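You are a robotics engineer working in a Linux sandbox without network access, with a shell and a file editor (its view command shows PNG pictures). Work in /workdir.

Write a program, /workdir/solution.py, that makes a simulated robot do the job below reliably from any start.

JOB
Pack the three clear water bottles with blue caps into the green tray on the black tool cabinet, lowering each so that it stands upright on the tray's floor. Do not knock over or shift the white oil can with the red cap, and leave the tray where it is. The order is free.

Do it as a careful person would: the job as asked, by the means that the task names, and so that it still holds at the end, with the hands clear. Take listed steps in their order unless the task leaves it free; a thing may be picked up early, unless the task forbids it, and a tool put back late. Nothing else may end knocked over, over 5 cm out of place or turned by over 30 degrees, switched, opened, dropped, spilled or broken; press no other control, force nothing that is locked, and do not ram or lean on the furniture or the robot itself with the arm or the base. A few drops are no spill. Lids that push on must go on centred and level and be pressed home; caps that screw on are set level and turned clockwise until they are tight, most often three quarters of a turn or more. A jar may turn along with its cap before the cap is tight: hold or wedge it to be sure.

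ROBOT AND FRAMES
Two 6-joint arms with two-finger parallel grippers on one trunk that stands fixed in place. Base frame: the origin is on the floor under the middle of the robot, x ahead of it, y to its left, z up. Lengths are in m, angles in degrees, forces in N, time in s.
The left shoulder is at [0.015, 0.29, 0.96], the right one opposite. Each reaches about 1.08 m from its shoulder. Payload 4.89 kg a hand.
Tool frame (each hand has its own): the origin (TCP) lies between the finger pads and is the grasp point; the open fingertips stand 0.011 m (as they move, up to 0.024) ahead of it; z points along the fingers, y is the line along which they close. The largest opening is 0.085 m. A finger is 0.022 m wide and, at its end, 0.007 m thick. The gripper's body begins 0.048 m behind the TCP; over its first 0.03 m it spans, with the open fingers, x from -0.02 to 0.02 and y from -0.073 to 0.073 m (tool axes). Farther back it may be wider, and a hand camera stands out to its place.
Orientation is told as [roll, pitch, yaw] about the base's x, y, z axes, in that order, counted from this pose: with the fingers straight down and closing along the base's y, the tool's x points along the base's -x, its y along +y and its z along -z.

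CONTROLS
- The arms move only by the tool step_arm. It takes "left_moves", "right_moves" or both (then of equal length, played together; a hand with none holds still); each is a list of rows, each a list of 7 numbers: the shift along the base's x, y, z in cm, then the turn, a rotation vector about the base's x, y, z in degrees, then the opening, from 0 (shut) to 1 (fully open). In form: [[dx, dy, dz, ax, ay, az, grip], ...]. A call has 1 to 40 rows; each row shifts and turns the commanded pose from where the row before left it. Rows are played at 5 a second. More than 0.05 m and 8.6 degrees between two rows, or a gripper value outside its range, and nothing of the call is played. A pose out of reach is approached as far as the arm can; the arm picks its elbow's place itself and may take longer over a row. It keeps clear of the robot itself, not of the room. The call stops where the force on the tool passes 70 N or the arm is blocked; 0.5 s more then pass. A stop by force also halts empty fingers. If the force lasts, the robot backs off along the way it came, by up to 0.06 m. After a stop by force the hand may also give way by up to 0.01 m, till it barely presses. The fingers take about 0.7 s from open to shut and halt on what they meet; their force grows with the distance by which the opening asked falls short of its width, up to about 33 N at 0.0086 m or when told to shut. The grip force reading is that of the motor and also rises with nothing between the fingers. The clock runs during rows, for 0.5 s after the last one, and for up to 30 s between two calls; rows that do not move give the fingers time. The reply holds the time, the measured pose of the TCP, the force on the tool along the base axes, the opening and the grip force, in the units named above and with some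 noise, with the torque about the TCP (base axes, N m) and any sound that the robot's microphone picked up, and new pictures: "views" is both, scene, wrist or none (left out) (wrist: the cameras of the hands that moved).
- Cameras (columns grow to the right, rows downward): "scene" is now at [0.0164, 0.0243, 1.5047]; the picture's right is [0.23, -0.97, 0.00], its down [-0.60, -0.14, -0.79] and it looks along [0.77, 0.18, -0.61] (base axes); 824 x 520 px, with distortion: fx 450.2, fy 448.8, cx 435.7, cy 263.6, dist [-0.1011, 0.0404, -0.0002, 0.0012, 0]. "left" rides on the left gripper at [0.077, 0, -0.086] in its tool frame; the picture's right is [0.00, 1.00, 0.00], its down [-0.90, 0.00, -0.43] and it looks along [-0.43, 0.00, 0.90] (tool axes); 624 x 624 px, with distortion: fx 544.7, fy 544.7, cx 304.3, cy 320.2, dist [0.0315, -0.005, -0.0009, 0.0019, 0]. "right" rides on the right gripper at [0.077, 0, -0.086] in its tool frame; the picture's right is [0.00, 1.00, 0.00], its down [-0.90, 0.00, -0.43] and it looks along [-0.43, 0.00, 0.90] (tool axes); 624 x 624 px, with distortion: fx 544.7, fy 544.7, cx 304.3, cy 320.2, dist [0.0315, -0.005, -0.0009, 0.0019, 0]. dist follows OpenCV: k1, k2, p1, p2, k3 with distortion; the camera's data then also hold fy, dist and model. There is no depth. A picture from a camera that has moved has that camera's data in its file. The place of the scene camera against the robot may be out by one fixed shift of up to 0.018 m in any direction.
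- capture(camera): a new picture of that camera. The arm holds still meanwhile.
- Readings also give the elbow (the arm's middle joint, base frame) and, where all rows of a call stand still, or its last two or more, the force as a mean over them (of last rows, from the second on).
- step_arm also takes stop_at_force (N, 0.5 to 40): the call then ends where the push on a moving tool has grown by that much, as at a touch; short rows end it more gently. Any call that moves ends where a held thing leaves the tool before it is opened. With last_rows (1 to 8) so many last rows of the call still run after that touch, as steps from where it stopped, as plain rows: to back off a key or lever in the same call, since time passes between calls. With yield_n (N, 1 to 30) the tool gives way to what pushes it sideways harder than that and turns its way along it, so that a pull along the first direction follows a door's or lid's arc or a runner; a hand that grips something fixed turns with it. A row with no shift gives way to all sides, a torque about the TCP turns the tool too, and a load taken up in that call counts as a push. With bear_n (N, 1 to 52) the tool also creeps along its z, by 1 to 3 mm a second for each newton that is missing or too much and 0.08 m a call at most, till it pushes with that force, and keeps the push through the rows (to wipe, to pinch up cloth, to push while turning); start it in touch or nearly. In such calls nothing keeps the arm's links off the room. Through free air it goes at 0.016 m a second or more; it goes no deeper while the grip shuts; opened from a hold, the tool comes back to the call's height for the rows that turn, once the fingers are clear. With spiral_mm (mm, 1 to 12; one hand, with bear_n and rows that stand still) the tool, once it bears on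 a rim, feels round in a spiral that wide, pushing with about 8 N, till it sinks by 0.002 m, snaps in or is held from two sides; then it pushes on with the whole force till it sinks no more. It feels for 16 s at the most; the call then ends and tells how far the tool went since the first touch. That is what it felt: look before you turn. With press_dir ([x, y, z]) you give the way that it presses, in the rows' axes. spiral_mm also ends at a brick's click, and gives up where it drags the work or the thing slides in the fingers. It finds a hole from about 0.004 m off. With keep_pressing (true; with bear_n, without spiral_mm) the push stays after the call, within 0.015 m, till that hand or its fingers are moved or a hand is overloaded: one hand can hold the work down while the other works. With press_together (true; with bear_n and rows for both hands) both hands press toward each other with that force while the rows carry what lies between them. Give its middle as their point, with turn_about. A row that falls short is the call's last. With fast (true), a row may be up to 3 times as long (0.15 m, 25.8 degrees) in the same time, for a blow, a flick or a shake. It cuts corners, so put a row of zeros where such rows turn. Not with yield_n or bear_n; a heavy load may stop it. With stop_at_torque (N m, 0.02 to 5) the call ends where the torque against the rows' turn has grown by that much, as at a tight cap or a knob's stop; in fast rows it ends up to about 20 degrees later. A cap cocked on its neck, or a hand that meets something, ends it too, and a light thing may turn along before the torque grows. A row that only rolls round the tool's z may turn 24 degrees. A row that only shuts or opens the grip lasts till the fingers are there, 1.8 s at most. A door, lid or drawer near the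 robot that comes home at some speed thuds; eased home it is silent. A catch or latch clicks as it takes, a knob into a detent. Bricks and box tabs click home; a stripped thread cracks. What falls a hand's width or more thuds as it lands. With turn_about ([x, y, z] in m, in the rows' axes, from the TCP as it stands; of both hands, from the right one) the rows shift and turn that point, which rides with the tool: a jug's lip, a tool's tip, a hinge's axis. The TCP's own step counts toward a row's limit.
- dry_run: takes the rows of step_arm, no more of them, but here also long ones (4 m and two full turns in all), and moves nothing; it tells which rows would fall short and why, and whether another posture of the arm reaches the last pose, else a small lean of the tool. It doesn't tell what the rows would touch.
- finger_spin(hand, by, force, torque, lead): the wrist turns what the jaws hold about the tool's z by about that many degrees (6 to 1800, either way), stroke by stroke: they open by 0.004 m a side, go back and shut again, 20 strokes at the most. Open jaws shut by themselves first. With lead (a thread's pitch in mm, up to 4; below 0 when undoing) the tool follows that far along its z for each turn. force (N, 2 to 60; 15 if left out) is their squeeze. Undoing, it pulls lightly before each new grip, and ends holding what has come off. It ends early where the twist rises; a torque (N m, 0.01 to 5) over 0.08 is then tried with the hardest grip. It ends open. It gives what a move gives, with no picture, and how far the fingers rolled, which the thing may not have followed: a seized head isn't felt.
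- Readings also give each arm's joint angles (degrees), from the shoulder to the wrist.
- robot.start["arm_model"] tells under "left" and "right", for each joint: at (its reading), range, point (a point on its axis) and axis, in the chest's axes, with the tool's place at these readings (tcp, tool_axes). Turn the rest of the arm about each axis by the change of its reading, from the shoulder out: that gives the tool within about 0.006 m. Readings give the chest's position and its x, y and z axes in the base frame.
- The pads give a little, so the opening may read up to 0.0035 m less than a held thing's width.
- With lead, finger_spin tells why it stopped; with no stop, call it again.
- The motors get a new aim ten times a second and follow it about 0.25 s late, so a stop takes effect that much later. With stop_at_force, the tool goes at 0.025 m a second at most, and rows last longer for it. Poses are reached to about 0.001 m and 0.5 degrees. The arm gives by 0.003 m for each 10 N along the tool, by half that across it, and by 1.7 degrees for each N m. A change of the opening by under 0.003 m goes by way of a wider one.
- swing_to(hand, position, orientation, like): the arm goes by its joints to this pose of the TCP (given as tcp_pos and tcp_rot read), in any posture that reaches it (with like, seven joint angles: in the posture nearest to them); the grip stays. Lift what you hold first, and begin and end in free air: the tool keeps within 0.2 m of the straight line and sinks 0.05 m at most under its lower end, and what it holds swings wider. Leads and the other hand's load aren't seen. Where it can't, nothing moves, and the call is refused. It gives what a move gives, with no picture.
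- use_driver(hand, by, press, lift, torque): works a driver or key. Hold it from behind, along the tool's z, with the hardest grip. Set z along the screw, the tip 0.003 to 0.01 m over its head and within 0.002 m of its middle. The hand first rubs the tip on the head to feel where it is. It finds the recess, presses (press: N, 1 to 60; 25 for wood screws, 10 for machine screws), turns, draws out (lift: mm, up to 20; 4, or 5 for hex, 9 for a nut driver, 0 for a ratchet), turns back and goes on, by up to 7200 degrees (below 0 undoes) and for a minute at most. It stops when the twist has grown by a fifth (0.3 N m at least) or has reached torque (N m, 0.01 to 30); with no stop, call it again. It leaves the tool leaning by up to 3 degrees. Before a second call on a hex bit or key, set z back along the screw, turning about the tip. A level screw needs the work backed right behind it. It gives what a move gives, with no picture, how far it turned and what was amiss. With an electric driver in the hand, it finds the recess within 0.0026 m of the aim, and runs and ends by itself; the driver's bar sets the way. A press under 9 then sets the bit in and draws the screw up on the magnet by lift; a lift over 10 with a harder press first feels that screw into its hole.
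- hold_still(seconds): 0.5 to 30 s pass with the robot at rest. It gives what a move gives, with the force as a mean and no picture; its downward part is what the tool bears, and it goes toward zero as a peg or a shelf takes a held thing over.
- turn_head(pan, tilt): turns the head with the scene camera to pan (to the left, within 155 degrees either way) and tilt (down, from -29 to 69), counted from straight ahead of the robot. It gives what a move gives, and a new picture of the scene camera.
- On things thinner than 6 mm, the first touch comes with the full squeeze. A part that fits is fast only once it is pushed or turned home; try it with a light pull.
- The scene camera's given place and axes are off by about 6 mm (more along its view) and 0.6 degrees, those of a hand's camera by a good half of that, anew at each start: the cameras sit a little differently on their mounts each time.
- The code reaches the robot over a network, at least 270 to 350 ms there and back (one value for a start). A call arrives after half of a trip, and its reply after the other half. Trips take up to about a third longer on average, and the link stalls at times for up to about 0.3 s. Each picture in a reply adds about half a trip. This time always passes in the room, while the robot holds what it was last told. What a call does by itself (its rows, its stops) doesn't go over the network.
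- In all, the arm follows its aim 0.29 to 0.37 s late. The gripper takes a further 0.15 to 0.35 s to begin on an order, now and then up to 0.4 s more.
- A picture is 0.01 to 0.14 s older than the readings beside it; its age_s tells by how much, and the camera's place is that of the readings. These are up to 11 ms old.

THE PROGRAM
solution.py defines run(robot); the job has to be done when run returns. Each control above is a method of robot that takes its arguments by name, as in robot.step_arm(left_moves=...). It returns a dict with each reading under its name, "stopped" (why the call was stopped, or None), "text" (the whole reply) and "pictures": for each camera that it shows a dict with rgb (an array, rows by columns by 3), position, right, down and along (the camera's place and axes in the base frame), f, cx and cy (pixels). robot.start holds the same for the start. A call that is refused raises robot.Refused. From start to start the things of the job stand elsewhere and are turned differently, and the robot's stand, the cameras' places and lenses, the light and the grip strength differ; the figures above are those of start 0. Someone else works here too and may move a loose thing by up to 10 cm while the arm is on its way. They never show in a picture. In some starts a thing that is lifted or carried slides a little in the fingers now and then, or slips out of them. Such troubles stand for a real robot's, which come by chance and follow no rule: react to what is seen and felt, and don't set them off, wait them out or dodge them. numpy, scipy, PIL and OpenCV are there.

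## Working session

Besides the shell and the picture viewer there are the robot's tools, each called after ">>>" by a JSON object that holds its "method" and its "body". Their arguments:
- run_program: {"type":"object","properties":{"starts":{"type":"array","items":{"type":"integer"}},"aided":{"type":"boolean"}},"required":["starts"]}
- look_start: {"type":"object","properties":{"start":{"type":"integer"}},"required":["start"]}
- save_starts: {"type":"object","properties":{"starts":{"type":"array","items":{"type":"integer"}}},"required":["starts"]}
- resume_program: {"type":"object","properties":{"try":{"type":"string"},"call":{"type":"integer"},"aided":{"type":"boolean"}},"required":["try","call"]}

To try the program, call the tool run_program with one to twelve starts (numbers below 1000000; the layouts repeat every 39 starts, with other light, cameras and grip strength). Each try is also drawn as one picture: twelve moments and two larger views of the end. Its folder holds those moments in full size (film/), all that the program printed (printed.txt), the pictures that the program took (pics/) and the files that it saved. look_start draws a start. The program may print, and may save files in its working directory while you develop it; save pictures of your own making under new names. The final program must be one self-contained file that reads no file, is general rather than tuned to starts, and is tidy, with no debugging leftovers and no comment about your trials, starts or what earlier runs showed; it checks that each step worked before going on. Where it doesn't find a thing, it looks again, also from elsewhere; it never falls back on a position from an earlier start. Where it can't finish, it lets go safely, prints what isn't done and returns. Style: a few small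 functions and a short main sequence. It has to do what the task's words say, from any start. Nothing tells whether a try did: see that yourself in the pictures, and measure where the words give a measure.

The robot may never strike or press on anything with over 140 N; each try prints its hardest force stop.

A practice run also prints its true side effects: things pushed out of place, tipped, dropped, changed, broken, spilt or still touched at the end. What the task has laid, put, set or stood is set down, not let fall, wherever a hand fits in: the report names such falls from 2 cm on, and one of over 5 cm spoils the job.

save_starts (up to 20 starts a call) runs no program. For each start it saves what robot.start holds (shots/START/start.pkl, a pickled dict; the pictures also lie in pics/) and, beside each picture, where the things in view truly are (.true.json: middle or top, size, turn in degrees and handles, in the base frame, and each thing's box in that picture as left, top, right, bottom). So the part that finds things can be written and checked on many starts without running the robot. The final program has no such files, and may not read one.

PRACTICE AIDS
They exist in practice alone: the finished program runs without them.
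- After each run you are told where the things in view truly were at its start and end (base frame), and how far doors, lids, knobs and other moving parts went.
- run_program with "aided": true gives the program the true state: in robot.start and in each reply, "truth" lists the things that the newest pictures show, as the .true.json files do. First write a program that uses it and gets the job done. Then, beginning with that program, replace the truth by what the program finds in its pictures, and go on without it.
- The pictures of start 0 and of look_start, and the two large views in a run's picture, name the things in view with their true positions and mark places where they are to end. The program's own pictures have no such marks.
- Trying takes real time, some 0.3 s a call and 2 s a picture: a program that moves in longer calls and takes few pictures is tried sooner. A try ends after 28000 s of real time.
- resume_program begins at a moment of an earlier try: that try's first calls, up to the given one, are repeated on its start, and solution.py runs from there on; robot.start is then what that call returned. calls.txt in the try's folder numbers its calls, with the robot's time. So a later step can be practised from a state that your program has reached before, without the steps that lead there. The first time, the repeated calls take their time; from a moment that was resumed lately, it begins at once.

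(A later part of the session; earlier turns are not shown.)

>>> {"method": "run_program", "body": {"starts": [80,126,205,362,520,745,922,999001]}}

```text
start 80: the program ran to its end; ended at 384 s after 112 calls; force stops 0; side effects: none; picture: runs/020_start80/film.png
truly, at the start (base frame, m): water bottle middle [0.878, -0.059, 1.066], turned -20.0 degrees; pass tray top [0.704, 0.006, 0.964], turned -45.0 degrees; water bottle middle [0.766, 0.145, 1.066], turned -29.0 degrees; water bottle middle [0.77, 0.296, 1.066], turned -58.0 degrees; penetrating oil can middle [0.641, 0.027, 1.045], turned -45.0 degrees; lid middle [0.641, 0.027, 1.117], turned -45.0 degrees; lid middle [0.766, 0.145, 1.17], turned -29.0 degrees; parts tray middle [0.704, 0.006, 0.982], turned -45.0 degrees
truly, at the end (base frame, m): water bottle middle [0.772, -0.016, 1.07], turned -24.0 degrees; water bottle middle [0.696, -0.031, 1.07], turned -44.0 degrees; water bottle middle [0.715, 0.042, 1.07], turned -83.0 degrees; penetrating oil can middle [0.641, 0.027, 1.045], turned -45.0 degrees
truly, parts that move: top tool cabinet drawer slides from 0 (shut) to 375 (open) mm: 0 at the start, 0 to 0 on the way, 0 at the end; second tool cabinet drawer slides from 0 (shut) to 375 (open) mm: 0 at the start, 0 to 0 on the way, 0 at the end

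start 126: the program ran to its end; ended at 375 s after 111 calls; force stops 0; side effects: none; picture: runs/020_start126/film.png
truly, at the start (base frame, m): water bottle middle [0.894, -0.235, 1.066], turned -81.0 degrees; pass tray top [0.772, 0.069, 0.964], turned 167.0 degrees; water bottle middle [0.648, 0.236, 1.066], turned 120.0 degrees; water bottle middle [0.778, 0.342, 1.066], turned -55.0 degrees; penetrating oil can middle [0.837, 0.085, 1.045], turned 167.0 degrees; lid middle [0.648, 0.236, 1.17], turned 120.0 degrees; lid middle [0.778, 0.342, 1.17], turned -55.0 degrees
truly, at the end (base frame, m): water bottle middle [0.78, 0.032, 1.07], turned -66.0 degrees; water bottle middle [0.707, 0.056, 1.07], turned 90.0 degrees; water bottle middle [0.761, 0.107, 1.07], turned -75.0 degrees; penetrating oil can middle [0.837, 0.085, 1.045], turned 167.0 degrees
truly, parts that move: top tool cabinet drawer slides from 0 (shut) to 375 (open) mm: 0 at the start, 0 to 0 on the way, 0 at the end; second tool cabinet drawer slides from 0 (shut) to 375 (open) mm: 0 at the start, 0 to 0 on the way, 0 at the end

start 205: the program ran to its end; ended at 388 s after 119 calls; force stops 0; side effects: none; picture: runs/020_start205/film.png
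truly, at the start (base frame, m): water bottle middle [0.87, -0.195, 1.066], turned 11.0 degrees; pass tray top [0.87, 0.156, 0.964], turned 132.0 degrees; water bottle middle [0.605, 0.096, 1.066], turned -130.0 degrees; water bottle middle [0.758, 0.339, 1.066], turned 76.0 degrees; penetrating oil can middle [0.933, 0.131, 1.045], turned 132.0 degrees; lid middle [0.605, 0.096, 1.17], turned -130.0 degrees
truly, at the end (base frame, m): water bottle middle [0.86, 0.119, 1.07], turned 22.0 degrees; pass tray top [0.87, 0.156, 0.964], turned 132.0 degrees; water bottle middle [0.808, 0.181, 1.07], turned -110.0 degrees; water bottle middle [0.883, 0.192, 1.07], turned 51.0 degrees; penetrating oil can middle [0.933, 0.131, 1.045], turned 132.0 degrees
truly, parts that move: top tool cabinet drawer slides from 0 (shut) to 375 (open) mm: 0 at the start, 0 to 0 on the way, 0 at the end; second tool cabinet drawer slides from 0 (shut) to 375 (open) mm: 0 at the start, 0 to 0 on the way, 0 at the end

start 362: the program ran to its end; ended at 411 s after 129 calls; force stops 0; side effects: none; picture: runs/020_start362/film.png
truly, at the start (base frame, m): water bottle middle [0.952, 0.206, 1.066], turned 125.0 degrees; pass tray top [0.783, 0.033, 0.964], turned 14.0 degrees; water bottle middle [0.515, 0.189, 1.066], turned 30.0 degrees; water bottle middle [0.706, 0.366, 1.066], turned 25.0 degrees; penetrating oil can middle [0.733, -0.011, 1.045], turned 14.0 degrees; lid middle [0.515, 0.189, 1.17], turned 30.0 degrees; lid middle [0.706, 0.366, 1.17], turned 25.0 degrees; lid middle [0.733, -0.011, 1.117], turned 14.0 degrees; parts tray middle [0.783, 0.033, 0.982], turned 14.0 degrees; top tool cabinet drawer middle [0.743, 0.036, 0.872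], slid to 0.0 (shut 0.0, open 0.375)
truly, at the end (base frame, m): water bottle middle [0.837, 0.083, 1.07], turned 72.0 degrees; pass tray top [0.783, 0.033, 0.964], turned 14.0 degrees; water bottle middle [0.76, 0.061, 1.07], turned 9.0 degrees; water bottle middle [0.813, 0.008, 1.07], turned 10.0 degrees; penetrating oil can middle [0.733, -0.011, 1.045], turned 14.0 degrees
truly, parts that move: top tool cabinet drawer slides from 0 (shut) to 375 (open) mm: 0 at the start, 0 to 0 on the way, 0 at the end; second tool cabinet drawer slides from 0 (shut) to 375 (open) mm: 0 at the start, 0 to 0 on the way, 0 at the end

start 520: the program ran to its end; ended at 352 s after 109 calls; force stops 0; side effects: none; picture: runs/020_start520/film.png
truly, at the start (base frame, m): water bottle middle [0.907, -0.252, 1.066], turned 47.0 degrees; pass tray top [0.893, -0.008, 0.964], turned -138.0 degrees; water bottle middle [0.679, 0.082, 1.066], turned 127.0 degrees; water bottle middle [0.824, 0.143, 1.066], turned -26.0 degrees; penetrating oil can middle [0.918, 0.055, 1.045], turned -138.0 degrees; lid middle [0.679, 0.082, 1.17], turned 127.0 degrees
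truly, at the end (base frame, m): water bottle middle [0.87, -0.075, 1.07], turned 58.0 degrees; pass tray top [0.893, -0.008, 0.964], turned -138.0 degrees; water bottle middle [0.931, -0.024, 1.07], turned 122.0 degrees; water bottle middle [0.86, -0.001, 1.07], turned -57.0 degrees; penetrating oil can middle [0.918, 0.055, 1.045], turned -138.0 degrees
truly, parts that move: top tool cabinet drawer slides from 0 (shut) to 375 (open) mm: 0 at the start, 0 to 0 on the way, 0 at the end; second tool cabinet drawer slides from 0 (shut) to 375 (open) mm: 0 at the start, 0 to 0 on the way, 0 at the end

start 745: the program ran to its end; ended at 358 s after 114 calls; force stops 0; side effects: none; picture: runs/020_start745/film.png
truly, at the start (base frame, m): water bottle middle [0.981, -0.126, 1.066], turned -178.0 degrees; pass tray top [0.87, 0.182, 0.964], turned 161.0 degrees; water bottle middle [0.646, 0.057, 1.066], turned 49.0 degrees; water bottle middle [0.73, 0.325, 1.066], turned 25.0 degrees; penetrating oil can middle [0.937, 0.191, 1.045], turned 161.0 degrees; lid middle [0.73, 0.325, 1.17], turned 25.0 degrees; lid middle [0.646, 0.057, 1.17], turned 49.0 degrees
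truly, at the end (base frame, m): water bottle middle [0.874, 0.142, 1.07], turned -157.0 degrees; water bottle middle [0.8, 0.171, 1.07], turned 74.0 degrees; water bottle middle [0.862, 0.221, 1.07], turned 25.0 degrees; penetrating oil can middle [0.937, 0.191, 1.045], turned 161.0 degrees
truly, parts that move: top tool cabinet drawer slides from 0 (shut) to 375 (open) mm: 0 at the start, 0 to 0 on the way, 0 at the end; second tool cabinet drawer slides from 0 (shut) to 375 (open) mm: 0 at the start, 0 to 0 on the way, 0 at the end; scan spray bottle trigger turns from 0 (shut) to 20 (open) degrees: -0 at the start, -0 to -0 on the way, -0 at the end

start 922: the program ran to its end; ended at 379 s after 114 calls; force stops 0; side effects: none; picture: runs/020_start922/film.png
truly, at the start (base frame, m): water bottle middle [0.923, -0.085, 1.066], turned -49.0 degrees; pass tray top [0.884, 0.141, 0.964], turned 105.0 degrees; water bottle middle [0.617, 0.106, 1.066], turned 101.0 degrees; water bottle middle [0.656, 0.296, 1.066], turned -50.0 degrees; penetrating oil can middle [0.928, 0.091, 1.045], turned 105.0 degrees; lid middle [0.656, 0.296, 1.17], turned -50.0 degrees; lid middle [0.617, 0.106, 1.17], turned 101.0 degrees; top tool cabinet drawer middle [0.743, 0.036, 0.872], slid to 0.0 (shut 0.0, open 0.375)
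truly, at the end (base frame, m): water bottle middle [0.86, 0.115, 1.07], turned -49.0 degrees; water bottle middle [0.842, 0.193, 1.07], turned 116.0 degrees; water bottle middle [0.912, 0.17, 1.07], turned -70.0 degrees; penetrating oil can middle [0.928, 0.091, 1.045], turned 105.0 degrees
truly, parts that move: top tool cabinet drawer slides from 0 (shut) to 375 (open) mm: 0 at the start, 0 to 0 on the way, 0 at the end; second tool cabinet drawer slides from 0 (shut) to 375 (open) mm: 0 at the start, 0 to 0 on the way, 0 at the end; scan spray bottle trigger turns from 0 (shut) to 20 (open) degrees: -0 at the start, -0 to -0 on the way, -0 at the end

start 999001: the program ran to its end; ended at 396 s after 120 calls; force stops 0; side effects: none; picture: runs/020_start999001/film.png
truly, at the start (base frame, m): water bottle middle [0.878, -0.174, 1.066], turned -74.0 degrees; water bottle middle [0.698, 0.054, 1.066], turned -154.0 degrees; water bottle middle [0.617, 0.303, 1.066], turned -49.0 degrees; penetrating oil can middle [1.015, 0.118, 1.045], turned 167.0 degrees; lid middle [0.617, 0.303, 1.17], turned -49.0 degrees; lid middle [0.698, 0.054, 1.17], turned -154.0 degrees
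truly, at the end (base frame, m): water bottle middle [0.958, 0.065, 1.07], turned -74.0 degrees; pass tray top [0.95, 0.103, 0.964], turned 167.0 degrees; water bottle middle [0.884, 0.087, 1.07], turned -164.0 degrees; water bottle middle [0.944, 0.137, 1.07], turned -68.0 degrees; penetrating oil can middle [1.015, 0.118, 1.045], turned 167.0 degrees
truly, parts that move: top tool cabinet drawer slides from 0 (shut) to 375 (open) mm: 0 at the start, 0 to 0 on the way, 0 at the end; scan spray bottle trigger turns from 0 (shut) to 20 (open) degrees: -0 at the start, -0 to -0 on the way, -0 at the end; second tool cabinet drawer slides from 0 (shut) to 375 (open) mm: 0 at the start, 0 to 0 on the way, 0 at the end
```

```bash
cd /workdir && cmp solution.py final_v2.py && echo same && wc -l solution.py && ls runs | tail -20 && grep -nE "open\(|pickle|np\.load|imread|imwrite|truth" solution.py
```

```text
same
866 solution.py
018_start390014
018_start429007
018_start468035
018_start507006
019_start546016
019_start592856
019_start639698
019_start686538
019_start733378
019_start780218
019_start827035
019_start873907
020_start126
020_start205
020_start362
020_start520
020_start745
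020_start80
020_start922
020_start999001
```

View /workdir/runs/020_start362/film.png

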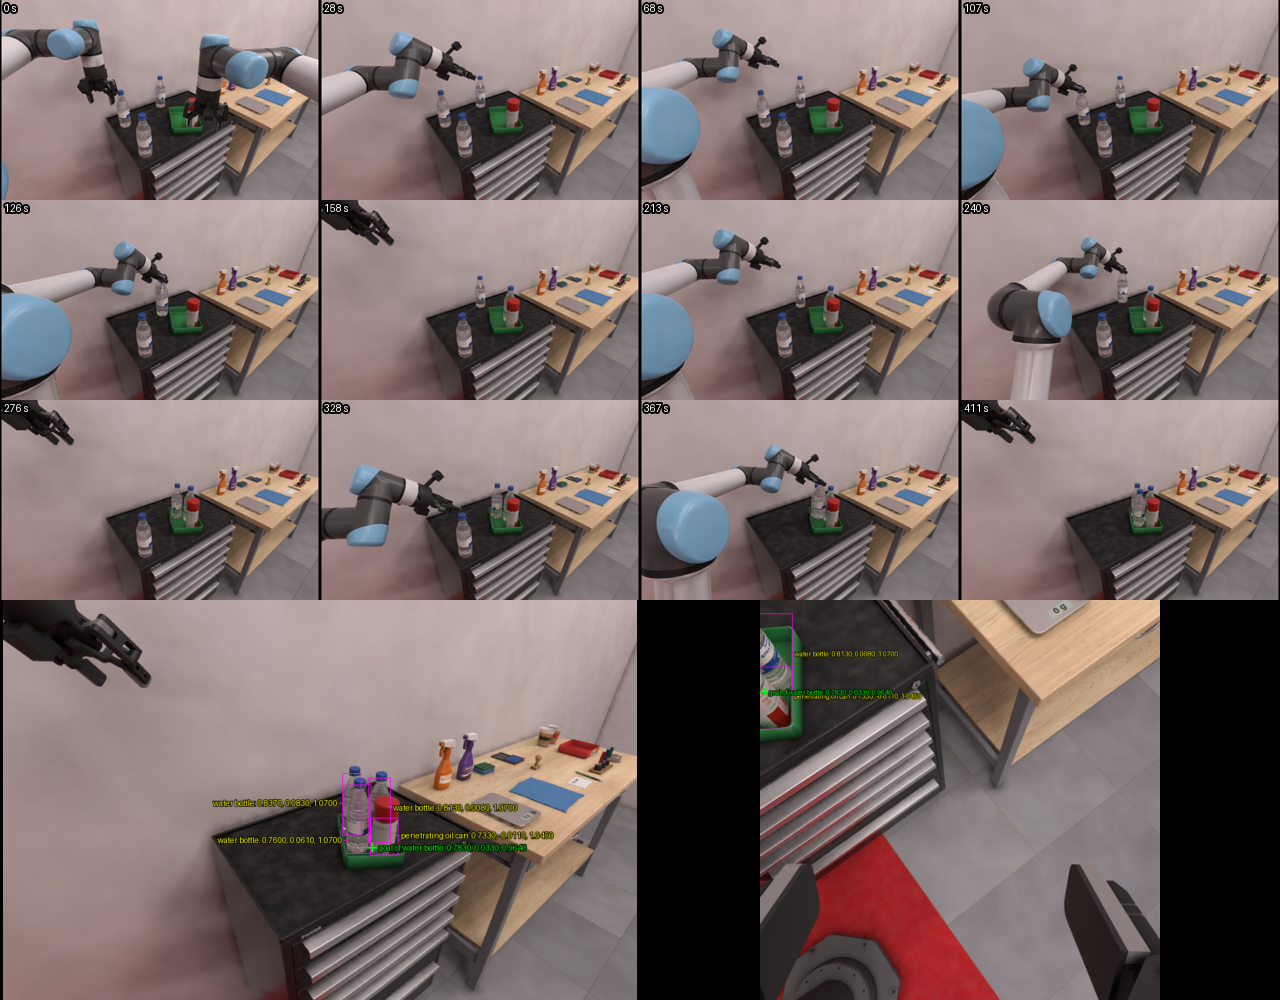

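View /workdir/runs/019_start873907/film.png

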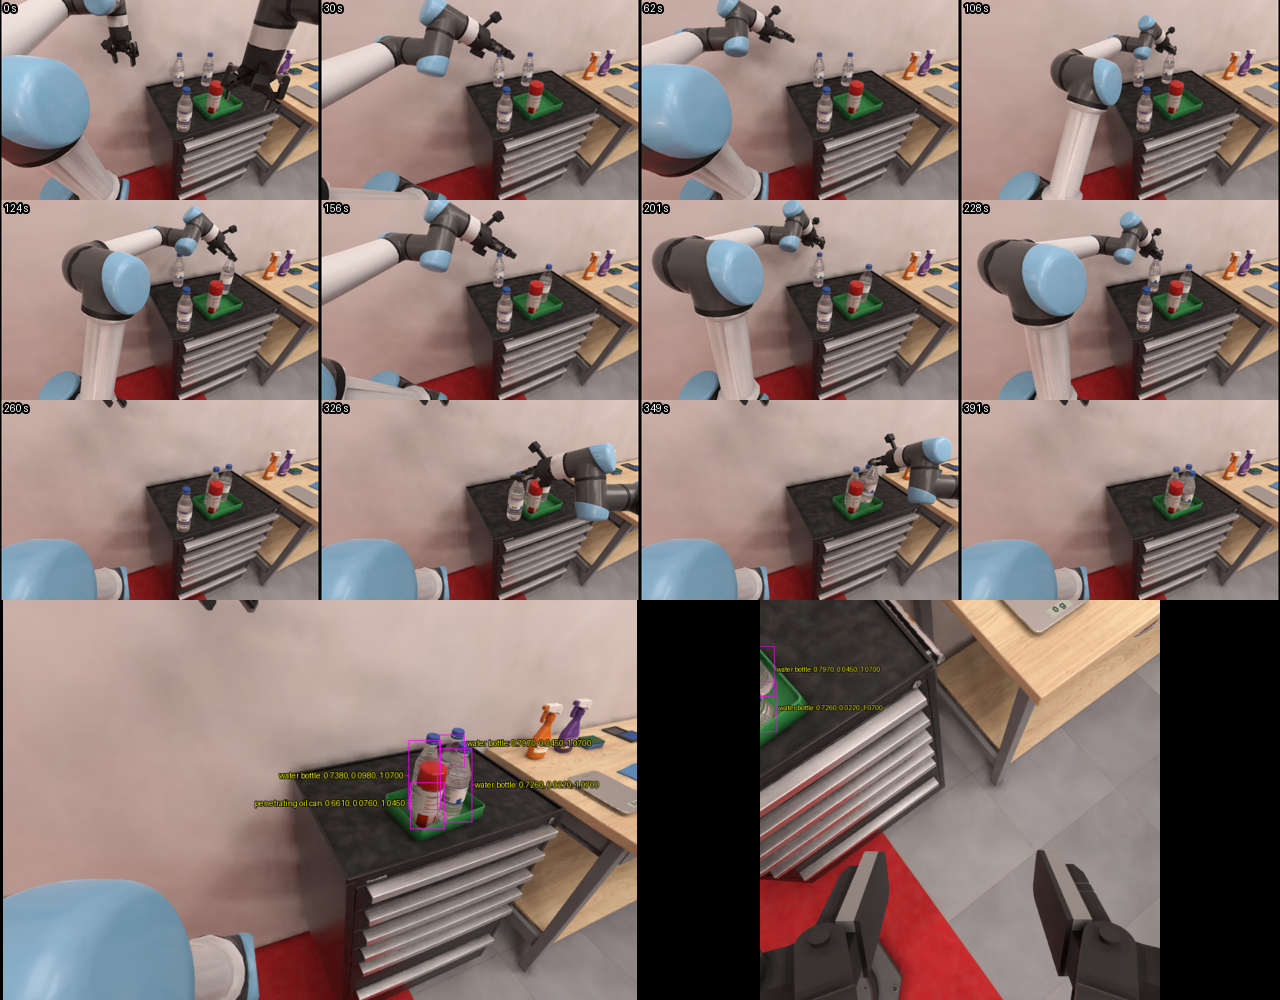

